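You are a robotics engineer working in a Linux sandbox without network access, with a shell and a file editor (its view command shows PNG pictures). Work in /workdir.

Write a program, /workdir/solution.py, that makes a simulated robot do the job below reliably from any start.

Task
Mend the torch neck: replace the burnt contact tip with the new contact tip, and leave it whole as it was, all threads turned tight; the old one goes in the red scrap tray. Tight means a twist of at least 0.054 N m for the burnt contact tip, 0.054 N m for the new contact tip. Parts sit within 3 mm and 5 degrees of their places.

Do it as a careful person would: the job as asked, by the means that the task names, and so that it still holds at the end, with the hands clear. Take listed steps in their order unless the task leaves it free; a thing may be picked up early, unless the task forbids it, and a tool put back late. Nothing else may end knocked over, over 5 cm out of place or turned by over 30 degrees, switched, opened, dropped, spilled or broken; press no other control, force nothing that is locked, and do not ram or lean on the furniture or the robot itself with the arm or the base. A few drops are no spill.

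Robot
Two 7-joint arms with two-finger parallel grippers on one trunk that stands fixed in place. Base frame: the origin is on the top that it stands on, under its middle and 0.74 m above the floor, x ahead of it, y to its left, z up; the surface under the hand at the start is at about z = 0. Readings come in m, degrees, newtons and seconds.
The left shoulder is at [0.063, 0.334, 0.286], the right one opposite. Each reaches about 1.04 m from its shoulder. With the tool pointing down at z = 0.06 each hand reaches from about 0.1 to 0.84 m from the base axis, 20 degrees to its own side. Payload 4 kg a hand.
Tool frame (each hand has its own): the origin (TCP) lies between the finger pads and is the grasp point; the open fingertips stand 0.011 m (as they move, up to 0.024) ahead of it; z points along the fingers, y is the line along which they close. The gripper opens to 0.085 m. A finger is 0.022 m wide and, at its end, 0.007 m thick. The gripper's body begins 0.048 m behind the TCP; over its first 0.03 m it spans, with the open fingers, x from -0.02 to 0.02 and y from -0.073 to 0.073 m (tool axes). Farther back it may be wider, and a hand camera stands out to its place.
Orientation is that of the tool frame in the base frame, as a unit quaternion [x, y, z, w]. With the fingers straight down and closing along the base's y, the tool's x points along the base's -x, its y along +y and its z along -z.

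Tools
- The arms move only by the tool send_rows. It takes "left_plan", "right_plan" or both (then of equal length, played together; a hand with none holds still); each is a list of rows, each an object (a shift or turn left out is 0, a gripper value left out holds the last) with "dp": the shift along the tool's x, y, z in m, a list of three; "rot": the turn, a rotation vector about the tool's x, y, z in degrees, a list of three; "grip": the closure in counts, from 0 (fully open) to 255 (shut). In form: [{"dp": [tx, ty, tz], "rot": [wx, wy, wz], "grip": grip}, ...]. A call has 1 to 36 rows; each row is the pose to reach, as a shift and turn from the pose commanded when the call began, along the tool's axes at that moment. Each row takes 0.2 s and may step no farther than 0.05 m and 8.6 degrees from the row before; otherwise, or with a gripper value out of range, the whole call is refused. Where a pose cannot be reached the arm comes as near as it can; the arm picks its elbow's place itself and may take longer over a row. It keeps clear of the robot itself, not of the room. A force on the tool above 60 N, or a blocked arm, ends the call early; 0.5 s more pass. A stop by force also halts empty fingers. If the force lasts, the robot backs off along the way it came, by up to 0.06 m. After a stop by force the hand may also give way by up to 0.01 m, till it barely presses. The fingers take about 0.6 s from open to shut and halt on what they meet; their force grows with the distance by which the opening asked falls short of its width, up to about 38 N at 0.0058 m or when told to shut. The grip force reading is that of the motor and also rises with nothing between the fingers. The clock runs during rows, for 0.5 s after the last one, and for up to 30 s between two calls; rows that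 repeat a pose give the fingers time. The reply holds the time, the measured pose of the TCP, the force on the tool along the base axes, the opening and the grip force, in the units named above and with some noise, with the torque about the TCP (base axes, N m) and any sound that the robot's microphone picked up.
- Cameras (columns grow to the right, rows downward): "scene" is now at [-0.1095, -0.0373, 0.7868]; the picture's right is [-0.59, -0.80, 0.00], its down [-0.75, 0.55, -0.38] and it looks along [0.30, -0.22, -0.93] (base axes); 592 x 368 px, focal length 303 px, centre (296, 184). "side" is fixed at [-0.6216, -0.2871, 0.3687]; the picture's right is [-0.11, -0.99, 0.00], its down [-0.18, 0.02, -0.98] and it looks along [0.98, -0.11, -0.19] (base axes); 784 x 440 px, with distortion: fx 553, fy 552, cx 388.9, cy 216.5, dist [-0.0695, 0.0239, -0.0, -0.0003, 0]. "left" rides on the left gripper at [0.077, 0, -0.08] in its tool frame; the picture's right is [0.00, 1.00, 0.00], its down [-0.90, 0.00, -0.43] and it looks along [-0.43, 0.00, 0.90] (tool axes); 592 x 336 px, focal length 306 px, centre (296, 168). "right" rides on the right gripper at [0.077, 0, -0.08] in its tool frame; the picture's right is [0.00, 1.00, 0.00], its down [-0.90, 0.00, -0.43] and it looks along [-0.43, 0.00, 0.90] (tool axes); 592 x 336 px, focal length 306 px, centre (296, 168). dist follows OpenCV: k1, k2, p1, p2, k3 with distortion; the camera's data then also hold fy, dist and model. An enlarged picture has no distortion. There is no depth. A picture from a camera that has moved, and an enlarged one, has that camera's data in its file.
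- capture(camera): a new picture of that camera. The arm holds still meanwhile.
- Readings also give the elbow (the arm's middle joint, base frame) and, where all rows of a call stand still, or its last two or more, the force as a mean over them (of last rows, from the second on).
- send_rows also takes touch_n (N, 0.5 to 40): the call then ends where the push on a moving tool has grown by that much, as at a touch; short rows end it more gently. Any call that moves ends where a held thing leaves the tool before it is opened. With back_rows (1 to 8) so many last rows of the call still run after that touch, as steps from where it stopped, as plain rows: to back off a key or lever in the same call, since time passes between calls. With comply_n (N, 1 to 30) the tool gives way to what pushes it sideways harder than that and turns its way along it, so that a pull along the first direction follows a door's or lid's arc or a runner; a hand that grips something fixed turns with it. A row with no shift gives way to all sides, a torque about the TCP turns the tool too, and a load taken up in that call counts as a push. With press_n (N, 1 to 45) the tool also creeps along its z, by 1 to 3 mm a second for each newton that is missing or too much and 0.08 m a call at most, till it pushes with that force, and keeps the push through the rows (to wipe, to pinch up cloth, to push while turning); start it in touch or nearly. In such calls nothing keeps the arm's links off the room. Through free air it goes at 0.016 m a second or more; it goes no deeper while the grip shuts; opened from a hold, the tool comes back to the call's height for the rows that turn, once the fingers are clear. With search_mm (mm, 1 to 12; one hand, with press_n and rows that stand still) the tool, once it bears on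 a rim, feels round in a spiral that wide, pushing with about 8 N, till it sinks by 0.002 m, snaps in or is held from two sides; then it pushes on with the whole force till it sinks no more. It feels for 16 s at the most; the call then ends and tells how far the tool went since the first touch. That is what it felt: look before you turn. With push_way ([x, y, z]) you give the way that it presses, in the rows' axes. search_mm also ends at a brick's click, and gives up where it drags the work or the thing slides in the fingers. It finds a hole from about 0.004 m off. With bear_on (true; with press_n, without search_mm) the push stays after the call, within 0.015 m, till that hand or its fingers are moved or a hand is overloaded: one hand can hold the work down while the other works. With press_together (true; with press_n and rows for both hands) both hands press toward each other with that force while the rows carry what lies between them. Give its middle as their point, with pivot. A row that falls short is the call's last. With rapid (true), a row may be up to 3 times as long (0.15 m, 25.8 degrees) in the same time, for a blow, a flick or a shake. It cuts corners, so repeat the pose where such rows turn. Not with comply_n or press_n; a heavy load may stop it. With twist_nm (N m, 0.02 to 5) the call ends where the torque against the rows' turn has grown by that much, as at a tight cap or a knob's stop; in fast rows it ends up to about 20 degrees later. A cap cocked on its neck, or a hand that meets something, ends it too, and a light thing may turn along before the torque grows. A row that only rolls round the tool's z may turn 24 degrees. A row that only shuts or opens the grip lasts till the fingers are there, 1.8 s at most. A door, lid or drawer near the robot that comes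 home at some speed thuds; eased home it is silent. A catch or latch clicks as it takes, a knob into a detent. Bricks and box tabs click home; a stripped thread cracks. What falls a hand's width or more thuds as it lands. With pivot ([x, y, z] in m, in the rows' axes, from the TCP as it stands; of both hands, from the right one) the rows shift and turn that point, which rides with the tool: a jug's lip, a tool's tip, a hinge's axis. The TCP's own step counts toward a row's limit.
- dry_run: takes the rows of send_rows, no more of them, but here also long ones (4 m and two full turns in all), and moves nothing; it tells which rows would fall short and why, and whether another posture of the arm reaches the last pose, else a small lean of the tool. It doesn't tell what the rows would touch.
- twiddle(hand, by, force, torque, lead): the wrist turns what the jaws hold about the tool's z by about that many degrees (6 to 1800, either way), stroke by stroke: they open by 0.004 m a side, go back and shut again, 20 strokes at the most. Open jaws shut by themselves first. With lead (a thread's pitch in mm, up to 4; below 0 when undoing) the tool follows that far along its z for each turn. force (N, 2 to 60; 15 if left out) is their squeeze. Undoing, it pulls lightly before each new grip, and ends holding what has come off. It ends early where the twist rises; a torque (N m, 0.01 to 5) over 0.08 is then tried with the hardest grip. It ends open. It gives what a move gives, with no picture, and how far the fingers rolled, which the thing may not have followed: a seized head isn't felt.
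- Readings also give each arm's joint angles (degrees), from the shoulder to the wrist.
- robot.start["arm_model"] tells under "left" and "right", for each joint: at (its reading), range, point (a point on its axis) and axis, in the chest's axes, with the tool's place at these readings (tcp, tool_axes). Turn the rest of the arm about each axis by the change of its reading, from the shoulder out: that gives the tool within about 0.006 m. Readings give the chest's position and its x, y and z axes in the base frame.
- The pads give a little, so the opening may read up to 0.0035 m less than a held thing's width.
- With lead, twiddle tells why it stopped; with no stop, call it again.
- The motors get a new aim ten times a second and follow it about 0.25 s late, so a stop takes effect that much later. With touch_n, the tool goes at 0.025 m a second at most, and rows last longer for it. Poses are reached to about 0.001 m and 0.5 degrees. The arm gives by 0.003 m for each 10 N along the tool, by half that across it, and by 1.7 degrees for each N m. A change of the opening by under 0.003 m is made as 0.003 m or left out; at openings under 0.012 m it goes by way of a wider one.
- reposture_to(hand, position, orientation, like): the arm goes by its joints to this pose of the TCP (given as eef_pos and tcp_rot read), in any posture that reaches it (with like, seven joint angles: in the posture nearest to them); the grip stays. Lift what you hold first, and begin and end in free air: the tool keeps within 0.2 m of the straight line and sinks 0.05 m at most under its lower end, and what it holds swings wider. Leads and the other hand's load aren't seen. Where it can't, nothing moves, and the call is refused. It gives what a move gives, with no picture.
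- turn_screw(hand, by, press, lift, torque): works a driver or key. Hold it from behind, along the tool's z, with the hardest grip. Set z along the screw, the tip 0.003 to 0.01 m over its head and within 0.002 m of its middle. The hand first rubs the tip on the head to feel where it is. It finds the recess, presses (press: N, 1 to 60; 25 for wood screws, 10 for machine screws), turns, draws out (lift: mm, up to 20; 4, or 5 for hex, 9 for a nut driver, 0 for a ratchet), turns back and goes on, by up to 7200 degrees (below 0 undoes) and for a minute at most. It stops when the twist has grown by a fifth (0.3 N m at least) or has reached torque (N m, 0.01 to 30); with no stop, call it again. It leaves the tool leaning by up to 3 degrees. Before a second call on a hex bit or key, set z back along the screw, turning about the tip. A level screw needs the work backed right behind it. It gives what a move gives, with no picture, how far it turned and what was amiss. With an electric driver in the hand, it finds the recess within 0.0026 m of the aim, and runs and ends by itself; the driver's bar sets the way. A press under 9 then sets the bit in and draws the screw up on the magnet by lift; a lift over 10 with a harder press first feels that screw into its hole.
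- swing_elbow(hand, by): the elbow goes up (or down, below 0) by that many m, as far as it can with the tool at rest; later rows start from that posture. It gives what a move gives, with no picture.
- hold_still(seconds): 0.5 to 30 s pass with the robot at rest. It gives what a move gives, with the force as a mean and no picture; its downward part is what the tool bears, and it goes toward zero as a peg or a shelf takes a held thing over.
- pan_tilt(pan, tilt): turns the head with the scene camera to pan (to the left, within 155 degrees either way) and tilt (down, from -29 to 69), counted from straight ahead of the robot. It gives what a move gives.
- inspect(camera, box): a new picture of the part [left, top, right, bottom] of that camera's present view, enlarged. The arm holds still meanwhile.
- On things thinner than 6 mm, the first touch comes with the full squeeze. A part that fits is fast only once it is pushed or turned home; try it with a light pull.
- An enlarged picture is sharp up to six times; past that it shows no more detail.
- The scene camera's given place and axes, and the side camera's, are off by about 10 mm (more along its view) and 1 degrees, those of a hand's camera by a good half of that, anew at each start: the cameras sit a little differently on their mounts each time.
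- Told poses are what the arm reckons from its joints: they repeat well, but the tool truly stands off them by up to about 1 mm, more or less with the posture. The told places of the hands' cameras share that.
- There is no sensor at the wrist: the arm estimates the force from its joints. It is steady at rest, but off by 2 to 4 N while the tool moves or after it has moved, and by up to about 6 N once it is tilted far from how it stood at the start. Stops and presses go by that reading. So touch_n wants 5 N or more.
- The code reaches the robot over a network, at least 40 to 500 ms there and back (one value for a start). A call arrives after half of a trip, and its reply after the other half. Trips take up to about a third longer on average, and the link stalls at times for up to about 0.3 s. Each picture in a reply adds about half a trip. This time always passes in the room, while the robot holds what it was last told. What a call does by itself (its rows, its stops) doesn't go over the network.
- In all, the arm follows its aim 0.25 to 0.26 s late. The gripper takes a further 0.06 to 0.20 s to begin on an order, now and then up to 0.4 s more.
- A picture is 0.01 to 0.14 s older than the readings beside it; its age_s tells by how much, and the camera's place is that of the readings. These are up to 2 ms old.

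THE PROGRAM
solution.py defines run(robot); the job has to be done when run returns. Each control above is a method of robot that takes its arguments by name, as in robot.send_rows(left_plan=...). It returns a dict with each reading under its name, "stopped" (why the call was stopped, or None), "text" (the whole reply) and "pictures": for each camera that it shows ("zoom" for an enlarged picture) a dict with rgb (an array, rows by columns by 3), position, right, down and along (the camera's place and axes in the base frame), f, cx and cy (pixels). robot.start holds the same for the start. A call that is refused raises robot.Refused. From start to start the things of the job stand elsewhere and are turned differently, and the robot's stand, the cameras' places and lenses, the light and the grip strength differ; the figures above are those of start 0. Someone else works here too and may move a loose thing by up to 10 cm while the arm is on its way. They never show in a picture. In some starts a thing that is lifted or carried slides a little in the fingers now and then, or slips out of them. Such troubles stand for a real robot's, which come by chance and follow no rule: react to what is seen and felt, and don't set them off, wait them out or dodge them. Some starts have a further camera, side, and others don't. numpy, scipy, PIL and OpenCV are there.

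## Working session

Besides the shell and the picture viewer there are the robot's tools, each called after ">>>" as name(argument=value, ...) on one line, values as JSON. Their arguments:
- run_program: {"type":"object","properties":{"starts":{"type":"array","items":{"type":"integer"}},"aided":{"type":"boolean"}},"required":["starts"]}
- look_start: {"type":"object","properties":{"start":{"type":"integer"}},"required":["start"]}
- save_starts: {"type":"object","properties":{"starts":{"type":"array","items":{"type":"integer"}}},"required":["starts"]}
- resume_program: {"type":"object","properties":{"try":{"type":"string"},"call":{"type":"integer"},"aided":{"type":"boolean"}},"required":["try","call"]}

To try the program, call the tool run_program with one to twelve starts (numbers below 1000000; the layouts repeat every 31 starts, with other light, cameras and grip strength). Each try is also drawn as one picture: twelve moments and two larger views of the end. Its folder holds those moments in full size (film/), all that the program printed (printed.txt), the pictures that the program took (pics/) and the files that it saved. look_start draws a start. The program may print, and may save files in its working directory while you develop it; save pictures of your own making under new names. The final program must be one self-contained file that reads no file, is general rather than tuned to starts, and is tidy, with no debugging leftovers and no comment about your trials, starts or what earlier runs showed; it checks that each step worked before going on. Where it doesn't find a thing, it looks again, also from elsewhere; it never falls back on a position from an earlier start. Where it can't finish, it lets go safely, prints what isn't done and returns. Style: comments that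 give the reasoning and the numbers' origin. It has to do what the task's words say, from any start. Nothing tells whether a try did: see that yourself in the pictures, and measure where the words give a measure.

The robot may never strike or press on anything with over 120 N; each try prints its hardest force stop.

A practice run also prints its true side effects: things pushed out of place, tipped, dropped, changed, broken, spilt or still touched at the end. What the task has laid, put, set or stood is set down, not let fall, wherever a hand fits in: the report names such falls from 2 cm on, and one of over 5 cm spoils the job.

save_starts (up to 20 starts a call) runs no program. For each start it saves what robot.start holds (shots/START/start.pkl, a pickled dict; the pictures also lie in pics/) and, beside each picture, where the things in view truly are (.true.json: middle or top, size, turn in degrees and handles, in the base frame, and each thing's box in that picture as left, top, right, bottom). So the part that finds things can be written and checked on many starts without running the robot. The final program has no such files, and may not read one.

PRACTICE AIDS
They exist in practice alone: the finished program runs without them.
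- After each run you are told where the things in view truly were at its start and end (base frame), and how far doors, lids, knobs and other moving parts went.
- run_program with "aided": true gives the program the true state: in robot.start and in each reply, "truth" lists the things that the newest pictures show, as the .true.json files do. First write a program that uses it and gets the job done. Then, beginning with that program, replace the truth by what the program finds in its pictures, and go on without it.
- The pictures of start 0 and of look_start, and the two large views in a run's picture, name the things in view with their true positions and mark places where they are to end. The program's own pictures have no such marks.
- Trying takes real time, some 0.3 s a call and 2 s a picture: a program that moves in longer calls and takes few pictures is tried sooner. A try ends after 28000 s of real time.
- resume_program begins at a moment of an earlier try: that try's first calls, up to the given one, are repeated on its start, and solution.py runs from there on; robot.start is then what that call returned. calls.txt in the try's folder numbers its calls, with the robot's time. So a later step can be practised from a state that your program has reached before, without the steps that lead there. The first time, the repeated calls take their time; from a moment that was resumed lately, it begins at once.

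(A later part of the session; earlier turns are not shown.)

```bash
cd /workdir && cat src/e_arm.py src/f_hold.py src/g_bench.py
```

```text
# ---------------------------------------------------------------- reach, clearance and routes

class Chain:
    """One arm's joints. All methods work on many postures at once; angles are in radians."""

    def __init__(self, start, side):
        model = start['arm_model'][side]
        origin, axes = np.array(start['chest position']), np.array(start['chest axes']).T
        self.zero, self.limits = np.radians(model['at']), np.radians(model['range'])
        self.ways = np.array([unit(axes @ way) for way in model['axis']])
        self.points = origin + np.array(model['point']) @ axes.T
        self.tcp = origin + axes @ model['tcp']
        self.tool = Rotation.from_matrix(axes @ np.array(model['tool_axes']).T).as_matrix()
        self.shoulder = np.append(self.points[0, :2], self.points[1, 2])
        self.upper_arm, self.forearm = np.linalg.norm(np.diff(self.points[1::2], axis=0), axis=1)
        foot = self.shoulder * [1, 1, 0]
        self.column = [Solid.rod(foot, self.shoulder, 0.048),
                       Solid.rod(self.shoulder - 0.08 * UP, self.shoulder + 0.06 * UP, 0.066)]

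    def forward(self, joints):
        """TCP, tool axes, and a point and the direction of each joint's axis."""
        angles = np.atleast_2d(joints) - self.zero
        axes, shift = np.broadcast_to(np.eye(3), (len(angles), 3, 3)), 0
        points, ways = np.empty((2, len(angles), 7, 3))
        for i in range(7):
            points[:, i], ways[:, i] = axes @ self.points[i] + shift, axes @ self.ways[i]
            axes = axes @ Rotation.from_rotvec(angles[:, i, None] * self.ways[i]).as_matrix()
            shift = points[:, i] - axes @ self.points[i]
        return axes @ self.tcp + shift, axes @ self.tool, points, ways

    def posture(self, tcp, tool, swivel=0.0):
        """Joint angles for these tool poses, and how far (rad) they keep from their stops; below 0 if out of reach.

        The third joint swivels the elbow out of the upright plane and is given. Newton's method aims
        the tool with five others, and the last one then rolls it."""
        out, free = tcp - WRIST_SETBACK * tool[..., 2] - self.shoulder, [0, 1, 3, 4, 5]
        joints = np.tile(np.radians([0, 35, 0, 90, 0, 55, 0]), (len(tcp), 1))
        joints[:, 0], joints[:, 2] = self.ways[0, 2] * np.arctan2(out[:, 1], out[:, 0]), swivel
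        for _ in range(14):
            now_tcp, now_tool, points, ways = self.forward(joints)
            aim = now_tool[..., 2]
            miss = np.hstack([tcp - now_tcp, WRIST_SETBACK * (tool[..., 2] - aim)])
            rates = np.concatenate([np.cross(ways, now_tcp[:, None] - points),
                                    np.cross(ways, WRIST_SETBACK * aim[:, None])], axis=2)[:, free]
            change = np.linalg.solve(rates @ rates.transpose(0, 2, 1) + 1e-5 * np.eye(5), rates @ miss[..., None])[..., 0]
            joints[:, free] += change * np.minimum(1, 0.4 / (np.abs(change).max(1, keepdims=True) + 1e-9))
        joints[:, 6] = np.arctan2((np.cross(now_tool[..., 0], tool[..., 0]) * ways[:, 6]).sum(1),
                                  (now_tool[..., 0] * tool[..., 0]).sum(1))
        joints = wrapped(joints)
        slack = np.minimum(joints - self.limits[:, 0], self.limits[:, 1] - joints).min(1)
        return joints, np.where(np.linalg.norm(miss, axis=1) < 0.001, slack, -1.0)

    def easy_posture(self, solids, tcp, tool):
        """A posture for a few poses close together, clear of stops and solids and with the elbow as high as that
        allows. It is given for the first of them; None if there is none."""
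        for swivel in np.radians([0, -15, 15, -30, 30, -45, 45]):
            joints, slack = self.posture(tcp, tool, swivel)
            points = self.forward(joints)[2]
            if slack.min() > JOINT_MARGIN and self.links_clearance(solids, points[:, 3], points[:, 5]).min() > 0.005:
                return joints[0]
        return None

    def raised_elbow(self, tcp, tool):
        """Elbow and wrist with the elbow at its highest, and the slack (m) that the arm then has.

        The elbow's limit keeps the wrist 0.243 m from the shoulder, the wrist bends 117 degrees, and the
        arm can't get round the pole, which it meets 115 degrees from straight ahead."""
        wrist = tcp - WRIST_SETBACK * tool[..., 2]
        span = np.linalg.norm(wrist - self.shoulder, axis=-1, keepdims=True)
        out = (wrist - self.shoulder) / span
        rise = UP - out[..., 2:] * out
        along = (span ** 2 + self.upper_arm ** 2 - self.forearm ** 2) / (2 * span)
        aside = np.sqrt(np.maximum(self.upper_arm ** 2 - along ** 2, 0))
        elbow = self.shoulder + along * out + aside * rise / (np.linalg.norm(rise, axis=-1, keepdims=True) + 1e-9)
        bend = np.arccos(np.clip(((wrist - elbow) * tool[..., 2]).sum(-1) / self.forearm, -1, 1))
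        swing = np.abs(np.arctan2(out[..., 1], out[..., 0]))
        slack = np.min([span[..., 0] - 0.265, self.upper_arm + self.forearm - 0.02 - span[..., 0],
                        0.2 * (np.radians(110) - bend), 0.4 * (np.radians(115) - swing)], axis=0)
        return elbow, wrist, slack

    def links_clearance(self, solids, elbow, wrist):
        """Upper arm and forearm are taken as rows of balls of 60 mm radius."""
        shares = np.linspace(0, 1, 6)[:, None, None]
        balls = np.concatenate([elbow + 0.5 * shares * (self.shoulder - elbow), elbow + shares * (wrist - elbow)])
        return np.min([solid.distance(balls).min(0) for solid in solids], axis=0) - 0.06

    def solids(self, joints, opening):
        tcp, tool, points, _ = self.forward(joints)
        return [*self.column, Solid.rod(self.shoulder, points[0, 3], 0.056),
                Solid(points[0, 3], [0.062] * 3, rounding=0.062), Solid.rod(points[0, 3], points[0, 5], 0.054),
                *[solid.moved(tcp[0], tool[0]) for solid in HAND_BODY + finger_solids(opening)]]


@functools.cache
def hand_skins(opening):
    """Points on the hand's surface, piece by piece: dense on the fingers, which go into the tight places."""
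    return ([solid.skin(0.004 if i % 5 < 2 else 0.01) for i, solid in enumerate(finger_solids(opening))]
            + [solid.grown(0.002).skin(0.016) for solid in HAND_BODY])


def clearance(solids, skins, tcp, tool, enough, overhead=1.0):
    """The least distance from the skins to the solids at each tool pose, counted up to `enough`."""
    middles = np.array([skin.mean(0) for skin in skins])
    radii = np.array([np.linalg.norm(skin - middle, axis=1).max() for skin, middle in zip(skins, middles)])
    turned = tool.transpose(0, 2, 1)
    middles = tcp[:, None] + middles @ turned
    least = np.full(len(tcp), enough)
    for solid in solids:
        rough = solid.distance(middles)
        least = np.minimum(least, np.where(rough.min(1) < 0, rough.min(1) - 0.005, enough))
        for k in np.flatnonzero((rough - radii < least[:, None]).any(0)):
            near = np.flatnonzero((rough[:, k] - radii[k] < least) & (least > -0.005))
            if len(near):
                gaps = solid.distance(tcp[near, None] + skins[k] @ turned[near], overhead)
                least[near] = np.minimum(least[near], gaps.min(1))
    return least


def travel(start, goal):
    """Roughly how far the hand's outermost parts go between two postures."""
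    return np.linalg.norm((goal - start) * JOINT_LEVERS, axis=-1)


def trace(corners, step):
    """Postures along straight legs between the corners, about a step (m) apart. The corners are among them."""
    return np.vstack([corners[:1]] + [np.linspace(a, b, int(travel(a, b) / step) + 2)[1:]
                                      for a, b in zip(corners, corners[1:])])


def detours(chain, start, goal, count, spread, rng):
    """Courses from one posture to another over two random corners, one near each end and mostly above it."""
    ends = np.array([start, goal])
    shares = rng.uniform(0, 0.5, (count, 2, 3)) * (rng.random((count, 2, 3)) < 0.6)
    blends = (ends + (ends[::-1] - ends) * shares[..., [0, 0, 0, 0, 1, 1, 2]]).reshape(-1, 7)
    tcp, tool, _, _ = chain.forward(blends)
    size, lift = (np.repeat(rng.random((count, 1)), 2, 0) * most for most in (spread, 0.25))
    top = chain.forward(ends)[0][:, 2:].max() + size * lift
    tcp[:, :2] += size * rng.normal(0, 0.08, (len(tcp), 2))
    tcp[:, 2:] += (top - tcp[:, 2:]) * np.minimum(1, 2.5 * rng.random(size.shape))
    leans = np.cross(tool[..., 2], -UP) * np.minimum(size, 1) * rng.random(size.shape) + size * rng.normal(0, 0.15, tcp.shape)
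    corners, slack = chain.posture(tcp, Rotation.from_rotvec(leans).as_matrix() @ tool, blends[:, 2])
    corners[:, 6] = blends[:, 6]
    return [np.array([start, *pair, goal]) for pair, least in zip(corners.reshape(-1, 2, 7), slack.reshape(-1, 2).min(1))
            if least > JOINT_MARGIN]


def plan_route(chain, solids, skins, start, goal, keep_low, rng):
    """The corners of a short way between two postures that touches nothing, or None."""
    for count, spread in ((0, 0), (50, 0.5), (120, 1.0), (250, 1.5)):
        found = []
        for course in detours(chain, start, goal, count, spread, rng) if count else [np.array([start, goal])]:
            tcp, tool, points, _ = chain.forward(trace(course, 0.014))
            cost = travel(course[:-1], course[1:]).sum() + 2 * keep_low * tcp[:, 2].max()
            if any(cost > best for best, _ in found):
                continue
            gaps = np.minimum(clearance(solids + chain.column, skins, tcp, tool, 0.025),
                              chain.links_clearance(solids, points[:, 3], points[:, 5]) + 0.005)
            # The wanted gap grows from what the two ends have to 25 mm.
            steps = np.arange(len(gaps))
            wanted = np.minimum(0.025, np.minimum(gaps[0] + 0.002 * steps, gaps[-1] + 0.002 * steps[::-1]))
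            lack = (wanted - gaps).max()
            if np.all(gaps > np.minimum(wanted - 0.001, 0.5 * wanted)) and (count or lack < 0.003):
                found.append((cost + 25 * lack, course))
        if found:
            return min(found, key=lambda entry: entry[0])[1][1:]
    return None


# ---------------------------------------------------------------- ways to hold a part

@dataclasses.dataclass(eq=False)
class Hold:
    """The tool's pose in a part's frame, with the opening before and after the jaws shut."""
    tcp: np.ndarray
    tool: np.ndarray
    opening: float
    width: float

    @property
    def slant(self):
        """Degrees between the fingers and the part's axis; 0 is straight from its upper end."""
        return angle_between(-self.tool[:, 2], UP)

    def at(self, middles, frames):
        """The tool's poses for a part at these places and with these axes."""
        return middles + frames @ self.tcp, frames @ self.tool


def shank_hold(part, slant, dip):
    """Pads on the shank, as low as the collar allows. Their lowest corner reaches `dip` past the axis."""
    cos, sin = np.cos(np.radians(slant)), np.sin(np.radians(slant))
    tool = frame([-sin, 0, -cos], np.array([cos, 0, -sin]))
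    pad = Solid.spanning(-PAD_HALF_WIDTH, PAD_HALF_WIDTH, 0, 0, -PAD_LENGTH, 0).skin(0.0005) @ tool.T
    fingertip = np.array([-dip - pad[:, 0].min(), 0, 0])
    # In the plane of the pads a collar is 7.5 mm wide to each side; they keep 2.5 mm above it.
    fingertip[2] = part.shank[0] + 0.0025 - pad[np.abs(pad[:, 0] + fingertip[0]) < 0.0075, 2].min()
    return Hold(fingertip - fingertip_lead(part.width) * tool[:, 2], tool, round(part.width + 0.014, 3), part.width)


def top_hold(part):
    return shank_hold(part, 0, PAD_HALF_WIDTH)


def slanted_holds(part, slants=(50, 54, 46, 58, 42, 62)):
    """Holds that take a lying part off the bench. These slants stand it upright with about half the turn at each end."""
    return [shank_hold(part, slant, part.width / 2 - 0.0011) for slant in slants]


def spun_frames(pose, step=15):
    """A turned part may be held from any side: all round if it is upright, else from near above."""
    if upright(pose):
        return np.array([frame(pose[1], level(spin)) for spin in range(0, 360, step)])
    return np.array([turn(pose[1], spin) @ frame(pose[1], UP) for spin in (0, 5, -5, 10, -10)])


def room(chain, solids, tcp, tool, openings, enough=0.012):
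    """The least gap that hand and arm keep at each pose. Heights are known well and the hand comes down
    by feel, so a gap over something's top counts sixfold."""
    elbow, wrist, slack = chain.raised_elbow(tcp, tool)
    least = np.minimum(np.minimum(0.5 * slack, chain.links_clearance(solids, elbow, wrist) - 0.005), enough)
    for opening in openings:
        alive = np.flatnonzero(least > -0.005)
        gaps = clearance(solids + chain.column, hand_skins(opening), tcp[alive], tool[alive], enough, 6.0)
        least[alive] = np.minimum(least[alive], gaps)
    return least


def free_grips(chain, solids, part, pose):
    """Grips that lift a lying part out of a tight place, best first, as (worth, tcp, tool, hold).

    Random grips are bred toward the most room. The pads may take any cylindrical stretch or the two
    end faces, a little off centre or askew, since shutting jaws draw the part into line."""
    rng, axes, found = np.random.default_rng(0), frame(pose[1], UP), []
    skin = np.vstack([solid.skin(0.003) for solid in part.solids])
    kinds = [(2 * radius, (low, high), 0) for low, high, radius in part.cylinders if 2 * radius > 0.009]
    kinds += [(part.length, (0, 0), 90)] if part.length < 0.06 else []
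    for (width, (low, high), across), flip, spare in itertools.product(kinds, (0, 180), (0.004, 0.007)):
        opening = round(width + 2 * spare, 3)
        square = frame([-1, 0, 0], -UP) @ turn(UP, across + flip)
        bearing_line = np.outer(np.linspace(low, high, 12) if not across else [-width / 2, width / 2], UP)
        # Genes: slant, lean and skew (degrees), and the fingertips' place in the part's frame.
        middle = [(angle_between(pose[1], UP) - 90) * (not across), 0, 0, -0.003, 0, (low + high) / 2]
        spread = np.array([8 if across else 22, 16, 8, 0.002, 0.004 if across else 0.001, 0.002 if across else 0.008])
        genes = middle + spread * rng.normal(size=(600, 6))
        for generation in range(5):
            tool = Rotation.from_euler('ZXY', genes[:, [1, 2, 0]], degrees=True).as_matrix() @ square

            def from_fingertips(points):
                return np.moveaxis((points - genes[:, None, 3:]) @ tool, -1, 0)
            x, y, z = from_fingertips(bearing_line)
            borne = ((np.abs(x) < PAD_HALF_WIDTH - 0.0015) & (z < -0.0015)).mean(1)
            x, y, z = from_fingertips(skin)
            swept = (np.abs(x) < PAD_HALF_WIDTH + 0.0015) & (z < 0.0015)
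            valid = borne > 0.9 if across else borne * (high - low) >= min(0.005, 0.9 * (high - low))
            if not across:
                valid &= ~(swept & (np.hypot(skin[:, 0], skin[:, 1]) > width / 2 + 0.001)).any(1)
            keep = np.flatnonzero(valid & (np.abs(genes[:, 2]) < 22))
            if not len(keep):
                break
            tcp = pose[0] + (genes[keep, 3:] - fingertip_lead(width) * tool[keep, :, 2]) @ axes.T
            gaps = np.minimum(room(chain, solids, tcp, axes @ tool[keep], (opening, width), 0.007),
                              opening / 2 - (np.abs(y) * swept).max(1)[keep])
            firmness = np.minimum(borne[keep] * (high - low), 0.012) if not across else 0.006
            worth = gaps + 0.15 * firmness - 3e-5 * np.abs(genes[keep, :3]) @ [0.3, 0.5, 1]
            order = np.argsort(-worth)[:10]
            best, best_tool = genes[keep[order[0]]], tool[keep[order[0]]]
            offspring = np.repeat(genes[keep[order]], 15, 0)
            genes = np.vstack([genes[keep[order]], offspring + 0.4 * 0.75 ** generation * spread * rng.normal(size=offspring.shape)])
        else:
            if gaps[order[0]] > 0.0005:
                held_tool = Rotation.from_euler('ZY', [best[1], best[0] * (not across)], degrees=True).as_matrix() @ square
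                fingertips = best[3:] - held_tool[:, 1] * (best[3:] @ held_tool[:, 1])
                hold = Hold(fingertips - fingertip_lead(width) * held_tool[:, 2], held_tool, opening, width)
                found.append((worth[order[0]], tcp[order[0]], axes @ best_tool, hold))
    return sorted(found, key=lambda grip: -grip[0])


# ---------------------------------------------------------------- what is known of the workplace

class Bench:
    def __init__(self):
        self.clamp = self.leaflet = self.holder = self.tray = None    # each (x, y, yaw)
        self.robot = POLE + HEAD
        self.wall = []
        self.parts = {}             # the pose of each part whose place is known
        self.last_seen = {}         # and where the others last were
        self.overviews = []
        self.surface = self.spots = np.zeros((0, 3))

    def forget(self, part):
        """Takes a part's place as no longer known, and returns where it last was."""
        if part in self.parts:
            self.last_seen[part] = self.parts.pop(part)
        return self.last_seen.get(part)

    def solids(self, *without):
        solids = self.robot + self.wall
        for shape, pose in ((CLAMP, self.clamp), (NECK, self.clamp), (LEAFLET, self.leaflet),
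                            (HOLDER, self.holder), (TRAY, self.tray)):
            if pose is not None and shape not in without:
                solids = solids + [solid.placed(pose) for solid in shape]
        for part, pose in self.parts.items():
            if part not in without:
                solids = solids + part.solids_at(pose)
        return solids

    def gap_at(self, points, *without):
        return np.min([solid.distance(points) for solid in self.solids(*without)], axis=0)

    def standing_screens(self):
        """The tall things, behind which a part may be hidden."""
        screens = [solid.placed(self.clamp) for solid in CLAMP[1:4] + NECK]
        return screens + ([LEAFLET[0].placed(self.leaflet)] if self.leaflet is not None else [])

    def floor_at(self, points):
        """The height of what a part would rest on at these points. Nothing 2 cm above them counts."""
        floors = np.zeros(len(points))
        for shape, pose in ((CLAMP, self.clamp), (HOLDER, self.holder), (TRAY, self.tray)):
            for solid in shape if pose is not None else ():
                top = solid.centre[2] + solid.half[2]
                over = solid.placed(pose).distance(points * [1, 1, 0] + solid.centre[2] * UP) < 0
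                floors = np.maximum(floors, top * (over & (points[:, 2] > top - 0.02)))
        return floors

    def landing(self, view, point, height):
        """Where the line of sight to a point first comes within this height of what lies under it."""
        sight = view.on_level(view.project(point), np.arange(0.13, 0, -0.001)[:, None])
        return sight[np.argmax(sight[:, 2] <= self.floor_at(sight) + height)]

    def over_neck(self, pose):
        return np.linalg.norm(pose[0][:2] - self.clamp[:2]) < 0.02

    def in_tray(self, point):
        return TRAY[0].placed(self.tray).distance(point * [1, 1, 0]) < -0.002

    def map_spots(self, columns):
        """Places on the bench where something may be set down: seen to be wood, and 6 cm from the bench's
        edge, from other people's things and from whatever no picture shows."""
        grid = pose_grid(self.clamp, 0.5, 0.01, [0.0])
        known = np.min([self.gap_at(grid)] + [solid.distance(grid) for solid in columns], axis=0) < 0.02
        wood = np.max([view.votes('wood', grid, 1)[0] for view in self.overviews], axis=0) > 0.3
        side = int(np.sqrt(len(grid)))
        inland = distance_transform_edt(np.pad((known | wood).reshape(side, side), 1))[1:-1, 1:-1] * 0.01
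        self.surface, self.spots = grid[inland.ravel() > 0.02], grid[wood & (inland.ravel() > 0.06)]

    def bears(self, point):
        return np.linalg.norm(self.surface[:, :2] - point[:2], axis=1).min() < 0.035

    def open_spots(self, gap, *without):
        return self.spots[self.gap_at(self.spots + 0.003 * UP, *without) > gap]

    def wall_off(self, arm_solids):
        """Behind the leaflet there may be a wall. Stay short of the leaflet's back, or of where the robot
        already was."""
        if self.leaflet is None:
            return
        back = level(self.clamp[2] + 90)
        back *= np.sign(back[:2] @ (self.leaflet[:2] - self.clamp[:2]))
        things = arm_solids + [solid.placed(self.leaflet) for solid in LEAFLET]
        farthest = max((solid.skin(0.05) @ back).max() for solid in things)
        self.wall = [Solid(back * (farthest + 0.5), [0.5, 2, 2], turn(UP, bearing(back)))]


def best_turns(chain, solids, hold, pose, enough=0.02):
    """The tool's poses for a hold on a part at this pose, with the room that each has; roomiest first."""
    tcp, tool = hold.at(pose[0], spun_frames(pose, 10))
    gaps = room(chain, solids, tcp, tool, (hold.opening, hold.width), enough)
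    if upright(pose):
        gaps = 0.7 * gaps + 0.3 * np.minimum(gaps, np.minimum(np.roll(gaps, 1), np.roll(gaps, -1)))
    return [(gaps[i], tcp[i], tool[i]) for i in np.argsort(-gaps.round(4), kind='stable')]


def staging_poses(chain, bench, part, holds, near, shunned=()):
    """Poses on the open bench from which one of these holds can take the part, best first and unlike each other.

    The part may roll a little when it is let go, so the neighbouring headings must do as well."""
    spots, headings, solids = bench.open_spots(0.025, part), np.arange(0, 360, 15), bench.solids(part)
    lying = [part.lying(np.zeros(3), heading) for heading in headings]
    middles = (spots[:, None] + lying[0][0] + np.zeros((len(headings), 1))).reshape(-1, 3)
    frames = np.tile([frame(axis, UP) for _, axis in lying], (len(spots), 1, 1))
    holds = [min(holds, key=lambda hold: hold.slant), max(holds, key=lambda hold: hold.slant)]
    each = [room(chain, solids, *hold.at(middles, frames), [hold.opening], 0.03) for hold in holds]
    gaps = np.max(each, axis=0).reshape(len(spots), len(headings))
    gaps = 0.5 * gaps + 0.5 * np.minimum(gaps, np.minimum(np.roll(gaps, 1, 1), np.roll(gaps, -1, 1)))
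    way = np.linalg.norm(spots - near * [1, 1, 0], axis=1) + np.linalg.norm(spots[:, :2] - bench.clamp[:2], axis=1)
    worth = np.where(gaps > 0.006, gaps - 0.02 * way[:, None], -np.inf).ravel()

    def strike(pose):
        worth[(np.linalg.norm(middles - pose[0], axis=1) < 0.035) & (frames[..., 2] @ pose[1] > 0.9)] = -np.inf
    for pose in shunned:
        strike(pose)
    while np.isfinite(worth.max(initial=-np.inf)):
        i = np.argmax(worth)
        pose, hold = (middles[i], frames[i, :, 2]), holds[int(each[1][i] > each[0][i])]
        strike(pose)
        rolled = np.array([turn(UP, by) @ frames[i] for by in (0, -10, 10)])
        if chain.easy_posture(solids, *hold.at(pose[0], rolled)) is not None:
            yield pose
```

```bash
cd /workdir && cat src/h_hand.py src/i_scout.py
```

```text
# ---------------------------------------------------------------- the working hand

class Setback(Exception):
    """Something went otherwise than planned; the step can be tried again."""


class NoWay(Setback):
    """The arm found no clear way to where it was to go."""


class Hand:
    def __init__(self, robot, side, bench):
        self.robot, self.side, self.bench = robot, side, bench
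        self.chain = Chain(robot.start, side)
        self.rng = np.random.default_rng(0)
        self.part = self.hold = None    # what it holds, and how
        self.camera_error, self.tint = np.zeros(6), None
        self.lens = View(robot.start['pictures'][side], None)
        self.note(robot.start)

    def note(self, reply):
        self.told, self.stopped = reply['text'], reply['stopped']
        self.read(reply)

    def read(self, reply):
        self.tcp = np.array(reply[self.side + '_eef_pos'])
        self.tool = Rotation.from_quat(reply[self.side + '_tcp_rot']).as_matrix()
        self.joints = np.radians(reply[self.side + '_joint angles'])
        self.width = reply[self.side + '_gripper_width']

    # ---- jaws

    def rest(self):
        """Lets the arm come to rest. The jaws shut further if their load has slipped out."""
        self.read(self.robot.hold_still(seconds=0.5))
        if self.part and self.width < self.part.width / 2:
            part, self.part = self.part, None
            self.bench.last_seen[part] = self.part_pose()
            raise Setback(f'the {part.name} slipped out of the fingers')

    def moved(self, reply):
        self.note(reply)
        if self.part and (self.stopped or self.width < self.part.width / 2):
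            self.rest()

    def send(self, rows, **options):
        self.moved(self.robot.send_rows(**{self.side + '_plan': rows}, **options))

    def part_pose(self):
        axes = self.tool @ self.hold.tool.T
        return self.tcp - axes @ self.hold.tcp, axes[:, 2]

    def set_opening(self, opening):
        if abs(opening - self.width) > 0.001:
            self.send([{'grip': int(np.clip(round(255 * (1 - opening / FULL_OPENING)), 0, 255))}])

    def grasp(self, part, hold):
        self.send([{'grip': 255}])
        if self.width < part.width / 2:
            self.set_opening(hold.opening)
            return False
        self.part, self.hold = part, hold
        self.bench.forget(part)
        return True

    def release(self):
        self.bench.parts[self.part], self.part = self.part_pose(), None
        self.set_opening(max(self.hold.opening, self.width + 0.01))

    def skins(self):
        skins = hand_skins(round(self.width, 3))
        if self.part:
            skins = skins + [(solid.skin(0.005) - self.hold.tcp) @ self.hold.tool for solid in self.part.solids]
        return skins

    # ---- short moves

    def rows(self, tcps, tools):
        """Rows count from the pose last commanded. Reckoning them from the measured one makes up for the sag."""
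        turns = Rotation.from_matrix(self.tool.T @ tools).as_rotvec(degrees=True)
        return [{'dp': list(shift), 'rot': list(rot)} for shift, rot in zip((tcps - self.tcp) @ self.tool, turns)]

    def straight_rows(self, tcp, tool, step):
        """Rows of this length to a pose, turning at most 8 degrees each."""
        whole = Rotation.from_matrix(self.tool.T @ tool).as_rotvec()
        count = max(min(np.linalg.norm(tcp - self.tcp) / step, 36), np.degrees(np.linalg.norm(whole)) / 8, 1)
        shares = np.linspace(0, 1, int(np.ceil(count)) + 1)[1:, None]
        return self.rows(self.tcp + shares * (tcp - self.tcp), self.tool @ Rotation.from_rotvec(shares * whole).as_matrix())

    def allows(self, rows):
        """Whether the robot, which keeps its own distance from its body, would follow these rows."""
        return 'every row is in reach' in self.robot.dry_run(**{self.side + '_plan': rows})['text']

    def slide(self, tcp, tool=None, step=0.02, **options):
        """A short straight move. The joints stick within a millimetre, so fine aiming is done on the way."""
        self.send(self.straight_rows(tcp, self.tool if tool is None else tool, step), **options)

    def feel(self, tcp, force=6.0):
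        """Goes straight there unless it touches something first, and returns how far short it stopped.

        The force reading drifts by some newtons in motion, so an early touch is tried again, harder."""
        way = unit(tcp - self.tcp)
        self.slide(tcp, step=0.002, touch_n=force)
        if self.stopped and (tcp - self.tcp) @ way > 0.007:
            self.slide(tcp, step=0.002, touch_n=force + 3)
        return (tcp - self.tcp) @ way

    def feel_in(self):
        """Feels round in a spiral till the held part sinks into its place. It finds that from 5 mm off."""
        self.send([{}] * 2, press_n=6, search_mm=5, push_way=list(-UP @ self.tool))

    def way_out(self, tcp, tool, opening, length, *without):
        """The roomier way to or from a grip: along the fingers, or upward within the plane of the pads."""
        ways = [-length * tool[:, 2], length * unit(UP - tool[:, 1] * tool[2, 1])]
        gaps = [clearance(self.bench.solids(*without), hand_skins(opening), np.linspace(tcp, tcp + way, 8)[1:],
                          np.tile(tool, (7, 1, 1)), 0.008).min() for way in ways]
        return ways[int(gaps[1] > gaps[0] + 0.001)]

    def withdraw(self, length, *without):
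        self.slide(self.tcp + self.way_out(self.tcp, self.tool, round(self.width, 3), length, *without))

    # ---- long moves

    def efforts(self, tcps, tools):
        """How far the arm has to go to each of these poses."""
        return travel(self.joints, self.chain.posture(np.array(tcps), np.array(tools))[0])

    def ranked(self, turns, least=0.003, plenty=0.012, like=None):
        """Of these (gap, tcp, tool), the poses with enough room: any with the axes `like` first, then the handiest."""
        turns = [option for option in turns if option[0] > least]
        if not turns:
            return []
        gaps, tcps, tools = zip(*turns)
        costs = self.efforts(tcps, tools) - 80 * np.minimum(gaps, plenty)
        if like is not None:
            costs -= 100 * (np.abs(np.array(tools) - like).max((1, 2)) < 0.08)
        return [turns[i][1:] for i in np.argsort(costs)]

    def swing(self, joints, tcp, tool):
        """One leg of a route. Close to its own body the robot refuses to go by its joints, but follows rows."""
        try:
            self.moved(self.robot.reposture_to(hand=self.side, position=list(tcp), like=list(np.degrees(joints)),
                                               orientation=list(Rotation.from_matrix(tool).as_quat())))
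        except self.robot.Refused:
            tcps, tools, _, _ = self.chain.forward(trace(np.array([self.joints, joints]), 0.013))
            shares = np.linspace(0, 1, len(tcps))[:, None]
            rows = self.rows(tcps + (1 - shares) * (self.tcp - tcps[0]) + shares * (tcp - tcps[-1]), tools)[1:]
            if len(rows) > 36 or not self.allows(rows):
                return False
            self.send(rows)
        if self.stopped:
            raise Setback(f'the arm was stopped on its way ({self.stopped})')
        return True

    def go(self, tcp, tool, then=None):
        """Goes there by a clear route. True if it got there, and can slide on to the point `then`."""
        solids, then = [BENCH] + self.bench.solids(), tcp if then is None else then
        goal = self.chain.easy_posture(solids, np.array([tcp, then]), np.array([tool, tool]))
        for wider in (0, 0.015, 0.03) if goal is not None else ():
            body = [solid.grown(wider) for solid in self.bench.robot + self.chain.column] if wider else []
            corners = plan_route(self.chain, solids + body, self.skins(), self.joints, goal, self.part is not None, self.rng)
            if corners is None:
                break
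            if all(self.swing(*corner) for corner in zip(corners[:-1], *self.chain.forward(corners)[:2])):
                if self.swing(goal, tcp, tool):
                    return then is tcp or self.allows(self.straight_rows(then, tool, 0.02))
        return False

    def go_to_one(self, options, purpose):
        """Tries the options (hover point, tool axes, final point, anything) in turn, and returns the one taken."""
        for option in itertools.islice(options, 12):
            if self.go(*option[:3]):
                return option
        raise NoWay(f'found no way to {purpose}')

    def begin_turn(self, hover, point, opening, spans, *without):
        """Hovers upright where the hand has room, at the point, to turn by one of these spans (degrees, to the
        left above 0). Returns its axes and that span."""
        tools = np.array([pointing_down(yaw) for yaw in range(0, 360, 10)])
        points = np.tile(point, (len(tools), 1))
        gaps = room(self.chain, self.bench.solids(*without), points, tools, [opening], 0.03)
        gaps[self.chain.posture(points, tools)[1] < JOINT_MARGIN] = -1
        for span in spans:
            least = np.min([np.roll(gaps, -np.sign(span) * k) for k in range(abs(span) // 10 + 1)], axis=0)
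            for _, tool in self.ranked(zip(least, points, tools), 0.002, 0.015)[:6:2]:
                stroke = np.array([turn(UP, share * span) @ tool for share in np.linspace(0, 1, 9)])
                if self.go(hover, tool) and self.allows(self.rows(points[:9], stroke)):
                    return tool, span
        raise NoWay('found no room to turn the hand over the neck')

    # ---- its camera

    def view(self, picture, calibrated):
        """The told TCP and the nominal mount place the camera more steadily than the picture's own data."""
        if self.tint is None:
            self.tint = bench_tint(picture)
        view = View(picture, self.tint)
        tool = view.axes @ CAMERA_AXES.T
        view.position = self.tcp + tool @ CAMERA_PLACE
        view.screens = [solid.moved(self.tcp, tool).grown(0.0005 if calibrated else 0.006)
                        for solid in finger_solids(self.width)]
        view.screens += [solid.grown(0.002) for solid in self.bench.robot + self.chain.column]
        return view.remounted(self.camera_error) if calibrated else view

    def overview(self, calibrated=True):
        self.rest()
        view = self.view(self.robot.capture(camera=self.side)['pictures'][self.side], calibrated)
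        if self.part:
            view.screens += [solid.grown(0.004) for solid in self.part.solids_at(self.part_pose())]
        return view

    def close_up(self, point, radius, calibrated=True):
        """An enlarged picture of what lies within the radius of a point."""
        self.rest()
        self.lens.position, self.lens.axes = self.tcp + self.tool @ CAMERA_PLACE, self.tool @ CAMERA_AXES
        window = self.lens.remounted(self.camera_error).window(point, radius)
        return self.view(self.robot.inspect(camera=self.side, box=window)['pictures']['zoom'], calibrated)

    def look_at(self, point, reach, avoiding=()):
        """Brings the camera to where it sees all round the point, steeply, and not as the given views did."""
        leans = [np.eye(3)] + [turn(level(way), lean) for lean in (18, 36) for way in range(0, 360, 45)]
        tools = np.array([lean @ pointing_down(yaw) for lean in leans for yaw in range(0, 360, 30)] * 2)
        distances = np.repeat([reach, reach + 0.08], len(tools) // 2)
        sights = tools @ turn([0, 1, 0], -18)[:, 2]     # a little above the picture's middle, clear of the fingers
        eyes = point - distances[:, None] * sights
        tcps = eyes - tools @ CAMERA_PLACE
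        solids = self.bench.solids()
        gaps = room(self.chain, solids, tcps, tools, [round(self.width, 3)], 0.02)
        around, efforts = point + ring(0.018, 0.004, n=8), self.efforts(tcps, tools)
        screens = [solid for solid in solids + self.chain.column if solid.distance(point) > 0.002]

        def cost(i):
            return (efforts[i] + 2 * distances[i] + 1.5 * sights[i, 2] - 10 * gaps[i]
                    + 1.5 * hidden(around, eyes[i], screens).mean()
                    + sum(angle_between(sights[i], point - view.position) < 22 for view in avoiding))
        order = sorted(np.flatnonzero((gaps > 0.008) & (sights[:, 2] < -0.7)), key=cost)
        self.go_to_one(((tcps[i], tools[i], None) for i in order), 'look there')


# ---------------------------------------------------------------- looking round

class Scout:
    """Keeps what is known of the bench up to date, with the head's camera and the working hand's."""

    def __init__(self, robot):
        self.robot, self.bench, self.hand = robot, Bench(), None
        self.chains = {side: Chain(robot.start, side) for side in ('left', 'right')}
        self.scene_tint = None
        self.sightings = {}     # the close-ups of each part where it now is

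    # ---- the workplace

    def arm_solids(self, side, reply):
        return self.chains[side].solids(np.radians(reply[side + '_joint angles']), reply[side + '_gripper_width'])

    def scene_view(self, picture, reply):
        if self.scene_tint is None:
            self.scene_tint = bench_tint(picture)
        view = View(picture, self.scene_tint)
        arms = self.arm_solids('left', reply) + self.arm_solids('right', reply)
        view.screens = [solid.grown(0.006) for solid in POLE + arms]
        return view

    def scene_views(self, pan, around=None):
        """The head's picture with this pan, and an enlarged one round a point.

        The head's camera is off by up to 3 cm, and differently with each pan; the clamp shows by how much."""
        reply = self.robot.pan_tilt(pan=float(np.clip(pan, -150, 150)), tilt=68)
        views = [self.scene_view(self.robot.capture(camera='scene')['pictures']['scene'], reply)]
        if around is not None:
            zoom = self.robot.inspect(camera='scene', box=views[0].window(around, 0.24))
            views.append(self.scene_view(zoom['pictures']['zoom'], reply))
        clamp = self.bench.clamp
        if clamp is not None:
            seen, score = search(views, clamp_template, pose_grid(clamp, 0.056, 0.008, clamp[2:]), 0.008, 2)
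            for view in views if score > 0.25 else ():
                view.position += (clamp - seen) * [1, 1, 0]
        return views

    def survey(self):
        bench, start = self.bench, self.robot.start
        clamp = find_clamp([self.scene_view(start['pictures']['scene'], start)])
        for pan in (0, -50, 50, -100, 100):
            if clamp is None:
                clamp = find_clamp(self.scene_views(pan))
        if clamp is None:
            raise Setback("didn't find the torch neck in its clamp")

        # An arm can't point down within 0.25 m of its own shoulder, so the farther one works.
        side, idle = ('left', 'right') if clamp[1] < 0 else ('right', 'left')
        self.hand = Hand(self.robot, side, bench)
        bench.robot = POLE + HEAD + self.arm_solids(idle, self.park(idle))
        pan = pan_toward(clamp)
        ahead = self.scene_views(pan, clamp * [1, 1, 0])
        closer = find_clamp(ahead)
        bench.clamp = clamp if closer is None else closer
        views = self.scene_views(pan + 70) + self.scene_views(pan - 70) + ahead
        bench.leaflet, bench.tray = find_leaflet(views[:3], bench.clamp), find_tray(views)
        bench.wall_off(self.arm_solids(side, start))
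        bench.parts[NOZZLE] = NOZZLE.standing(bench.clamp, NOZZLE_SEAT)
        bench.overviews = views

    def park(self, side):
        """Turns the idle arm out to its own side, upper arm upright, so that it is slim and out of the way."""
        joints = [-90, 8, 0, 97, 0, 75, self.robot.start[side + '_joint angles'][6]]
        tcp, tool, _, _ = self.chains[side].forward(np.radians(joints))
        try:
            return self.robot.reposture_to(hand=side, position=list(tcp[0]), like=joints,
                                           orientation=list(Rotation.from_matrix(tool[0]).as_quat()))
        except self.robot.Refused:
            return self.robot.hold_still(seconds=0.5)

    def calibrate(self):
        """Measures the clamp and the hand camera's mount together, then the things round the clamp."""
        bench, hand = self.bench, self.hand
        torch, overviews, close_ups = bench.clamp * [1, 1, 0], [], []
        # A little toward its own shoulder, the open hand has more room beside the idle arm.
        foot = torch + 0.03 * level(bearing(hand.chain.shoulder - torch))
        tool, span = hand.begin_turn(foot + 0.29 * UP, foot + 0.29 * UP, FULL_OPENING, (130, -130, 90, -90, 60, -60))
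        for share, height in ((0, 0.29), (0.5, 0.21), (1, 0.29)):
            if share:
                hand.go(foot + height * UP, turn(UP, share * span) @ tool)
            overviews.append(hand.overview(calibrated=False))
            close_ups.append(hand.close_up(torch + 0.06 * UP, 0.095, calibrated=False))
        near = pose_grid(bench.clamp, 0.024, 0.008, bench.clamp[2] + np.array([-5, 0, 5]))
        error, clamp, support = fit_camera_and_clamp(close_ups, search(close_ups, clamp_template, near, 0.008, 5)[0])
        if support < 0.6:
            raise Setback("couldn't measure the clamp")
        hand.camera_error = error

        shift = (clamp - bench.clamp) * [1, 1, 0]
        for view in bench.overviews:
            view.position += shift
        overviews = [view.remounted(error) for view in overviews]
        bench.clamp, bench.overviews = clamp, bench.overviews + overviews
        bench.parts = {part: part.standing(clamp, part.seat) for part in (NOZZLE, OLD_TIP)}
        bench.holder, bench.tray = find_holder(overviews), find_tray(bench.overviews)
        if bench.leaflet is not None:
            near = pose_grid(bench.leaflet + shift, 0.02, 0.01, bench.leaflet[2] + np.arange(-6, 7, 3))
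            bench.leaflet = search(bench.overviews, leaflet_template, near, 0.01, 3)[0]
        bench.map_spots(hand.chain.column)

    # ---- loose things

    def look_round(self, hints, centre, reach):
        """Yields places with the hand camera's picture of each: the hints first, then the bench round the centre."""
        def places():
            yield from hints
            unseen = self.bench.spots
            while len(unseen):
                spot = unseen[np.argmin(np.abs(np.linalg.norm(unseen - centre, axis=1) - 0.12))]
                unseen = unseen[np.linalg.norm(unseen - spot, axis=1) > 0.7 * reach]
                yield spot

        for spot in itertools.islice(places(), 16):
            try:
                self.hand.look_at(spot, reach)
            except NoWay:
                continue
            overview = self.hand.overview()
            if self.bench.holder is None:
                self.bench.holder = find_holder([overview])
            yield spot, overview

    def locate_tray(self, last=None):
        centre = (self.bench.clamp if last is None else last) * [1, 1, 0]
        for _, overview in self.look_round([] if last is None else [centre], centre, 0.3):
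            self.bench.tray = find_tray([overview])
            if self.bench.tray is not None:
                return
        raise Setback("didn't find the scrap tray")

    def candidates(self, part, views):
        """Points where these views show a patch that could be the part, and that no known thing accounts for."""
        bench, points = self.bench, []
        others = bench.standing_screens() + [solid.grown(0.004) for other, pose in bench.parts.items()
                                             if other is not part for solid in other.solids_at(pose)]
        for view, look in itertools.product(views, part.marks):
            for point in view.blobs(look, 0.6 * part.width, 1.2e-4, 2.5 * part.width * part.length):
                point = bench.landing(view, point, 0.6 * part.width)
                if bench.bears(point) and not hidden(point, view.position, others):
                    points.append(point)
        return distinct(points, 0.025)

    def close_up(self, part, point):
        view = self.hand.close_up(point, 0.75 * part.length)
        view.screens += self.bench.standing_screens()
        return view

    def locate(self, part):
        """Finds a part: where it last was, then wherever a picture hints at it, then all round."""
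        bench, tried = self.bench, []
        last = bench.forget(part)
        if last is not None and bench.over_neck(last) and self.rise_on_neck(part, last) is not None:
            return
        centre = (bench.clamp if last is None else last[0]) * [1, 1, 0]

        def hints():
            if last is None:
                yield from self.candidates(part, bench.overviews[::-1])[:3]
            yield centre
            yield from self.candidates(part, self.scene_views(pan_toward(centre), centre))[:3]

        for spot, overview in self.look_round(hints(), centre, 0.22):
            points = [point for point in self.candidates(part, [overview])
                      if sum(np.linalg.norm(point - other) < 0.02 for other in tried) < 2]
            for point in by_distance(points, spot)[:2]:
                tried.append(point)
                if not overview.shows(point + ring(0.6 * part.length, 0.0)).all():
                    with contextlib.suppress(NoWay):
                        self.hand.look_at(point, 0.22, [overview])
                        overview = self.hand.overview()
                        point = by_distance(self.candidates(part, [overview]) or [point], point)[0]
                view = self.close_up(part, point)
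                pose = recognise(view, part, point, bench)
                if pose is not None:
                    bench.parts[part], self.sightings[part] = pose, [view]
                    return
        raise Setback(f"didn't find the {part.name}")

    def look_again(self, part):
        """Measures a part anew from where the hand is, if that shows it. It must still be about where it was."""
        pose = self.bench.parts[part]
        view = self.close_up(part, pose[0])
        if view.shows(pose[0] + np.vstack(part.silhouette(pose)[1]) @ any_frame(pose[1]).T).mean() < 0.3:
            return
        lean = 0.1 if upright(pose) else 4
        alone, support = fit_part([view], part, pose, (0.003, 0.003, 0.001), lean)
        if support < 0.38 or np.linalg.norm(alone[0] - pose[0]) > 0.006:
            self.bench.forget(part)
            raise Setback(f'the {part.name} is no longer where it was')
        if upright(pose) or np.linalg.norm(alone[0] - pose[0]) > 0.003 or angle_between(alone[1], pose[1]) > 6:
            self.sightings[part], self.bench.parts[part] = [view], alone
        else:
            self.sightings[part].append(view)
            self.bench.parts[part] = fit_part(self.sightings[part], part, alone, 0.002, lean, (0.002, 0.001, 0.0006))[0]

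    def rise_on_neck(self, part, last):
        """How far above its seat a part stands on the neck, as seen from above; None if it isn't there."""
        bench, hand = self.bench, self.hand
        seat = part.standing(bench.clamp, part.seat)
        expected = np.clip(last[0][2] - seat[0][2], 0, 0.02)
        bench.parts[part] = part.standing(bench.clamp, part.seat + expected)
        hand.set_opening(top_hold(part).opening)
        turns = best_turns(hand.chain, bench.solids(), top_hold(part), (seat[0] + (part.length + expected) * UP, UP))
        hand.go_to_one(((tcp, tool, None) for tcp, tool in hand.ranked(turns)[::2]), 'look at the neck')
        view = hand.close_up(seat[0] + part.length / 3 * UP, 0.035)
        pose, support = best_fit(fit_part([view], part, (seat[0] + rise * UP, UP), (0.0004, 0.0004, 0.004), 0.1)
                                 for rise in (0, 0.006, 0.012, 0.018))
        if support < 0.55:
            bench.forget(part)
            return None
        bench.parts[part] = pose
        return pose[0][2] - seat[0][2]

    def tray_holds(self, part):
        """Whether a patch of the part's size shows against the tray's red floor."""
        self.hand.look_at(self.bench.tray * [1, 1, 0], 0.22)
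        patches = self.hand.overview().blobs('not red', 0.01, 6e-5, 2.5 * part.width * part.length)
        return any(self.bench.in_tray(patch) for patch in patches)

    def is_bare(self, spot):
        """Whether the hand's camera sees nothing but wood round this spot."""
        points = spot + np.vstack([ring(radius, 0.004, n=16) for radius in (0.007, 0.014, 0.021)])
        votes, _ = self.hand.overview().votes('wood', points, 1)
        return np.mean(votes < -0.3) < 0.12

    def measure_hold(self):
        """Where the held tip really sits in the fingers. Its shank mirrors them, so a fit may be weak though it
        is right; only a clearly better one elsewhere shows that the tip has slid or swung."""
        hand = self.hand
        middle, axis = hand.part_pose()
        view = hand.close_up(middle, 0.032)
        pose, support = fit_part([view], hand.part, (middle, axis), 0.002, 4)
        if support < 0.65:
            guesses = [(middle + slid * way, turn(hand.tool[:, 1], swung) @ axis)
                       for way in (-axis, hand.tool[:, 2]) for slid in (0, 0.005, 0.01) for swung in (0, -15, 15)]
            other, better = best_fit(fit_part([view], hand.part, guess, 0.004, 10) for guess in guesses)
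            pose, support = (other, better) if better > support + 0.2 else (pose, support)
        if support > 0.55:
            axes = frame(pose[1], (hand.tool @ hand.hold.tool.T)[:, 0])
            hand.hold = dataclasses.replace(hand.hold, tcp=(hand.tcp - pose[0]) @ axes, tool=axes.T @ hand.tool)

    def neck_offset(self):
        """How far to the side the neck's top seems from here. The held tip is seen with the same errors, so
        they cancel. Along the line of sight one picture tells too little."""
        expected = NECK_RING.standing(self.bench.clamp, NECK_RING.seat)
        view = self.hand.close_up(expected[0], 0.012)
        view.screens += self.hand.part.solids_at(self.hand.part_pose())
        pose, support = fit_part([view], NECK_RING, expected, 0.002, 0.1, (0.003, 0.0015, 0.0008, 0.0005))
        aside = unit(np.cross(UP, expected[0] - view.position))
        return aside * ((pose[0] - expected[0]) @ aside) * (support > 0.5)
```

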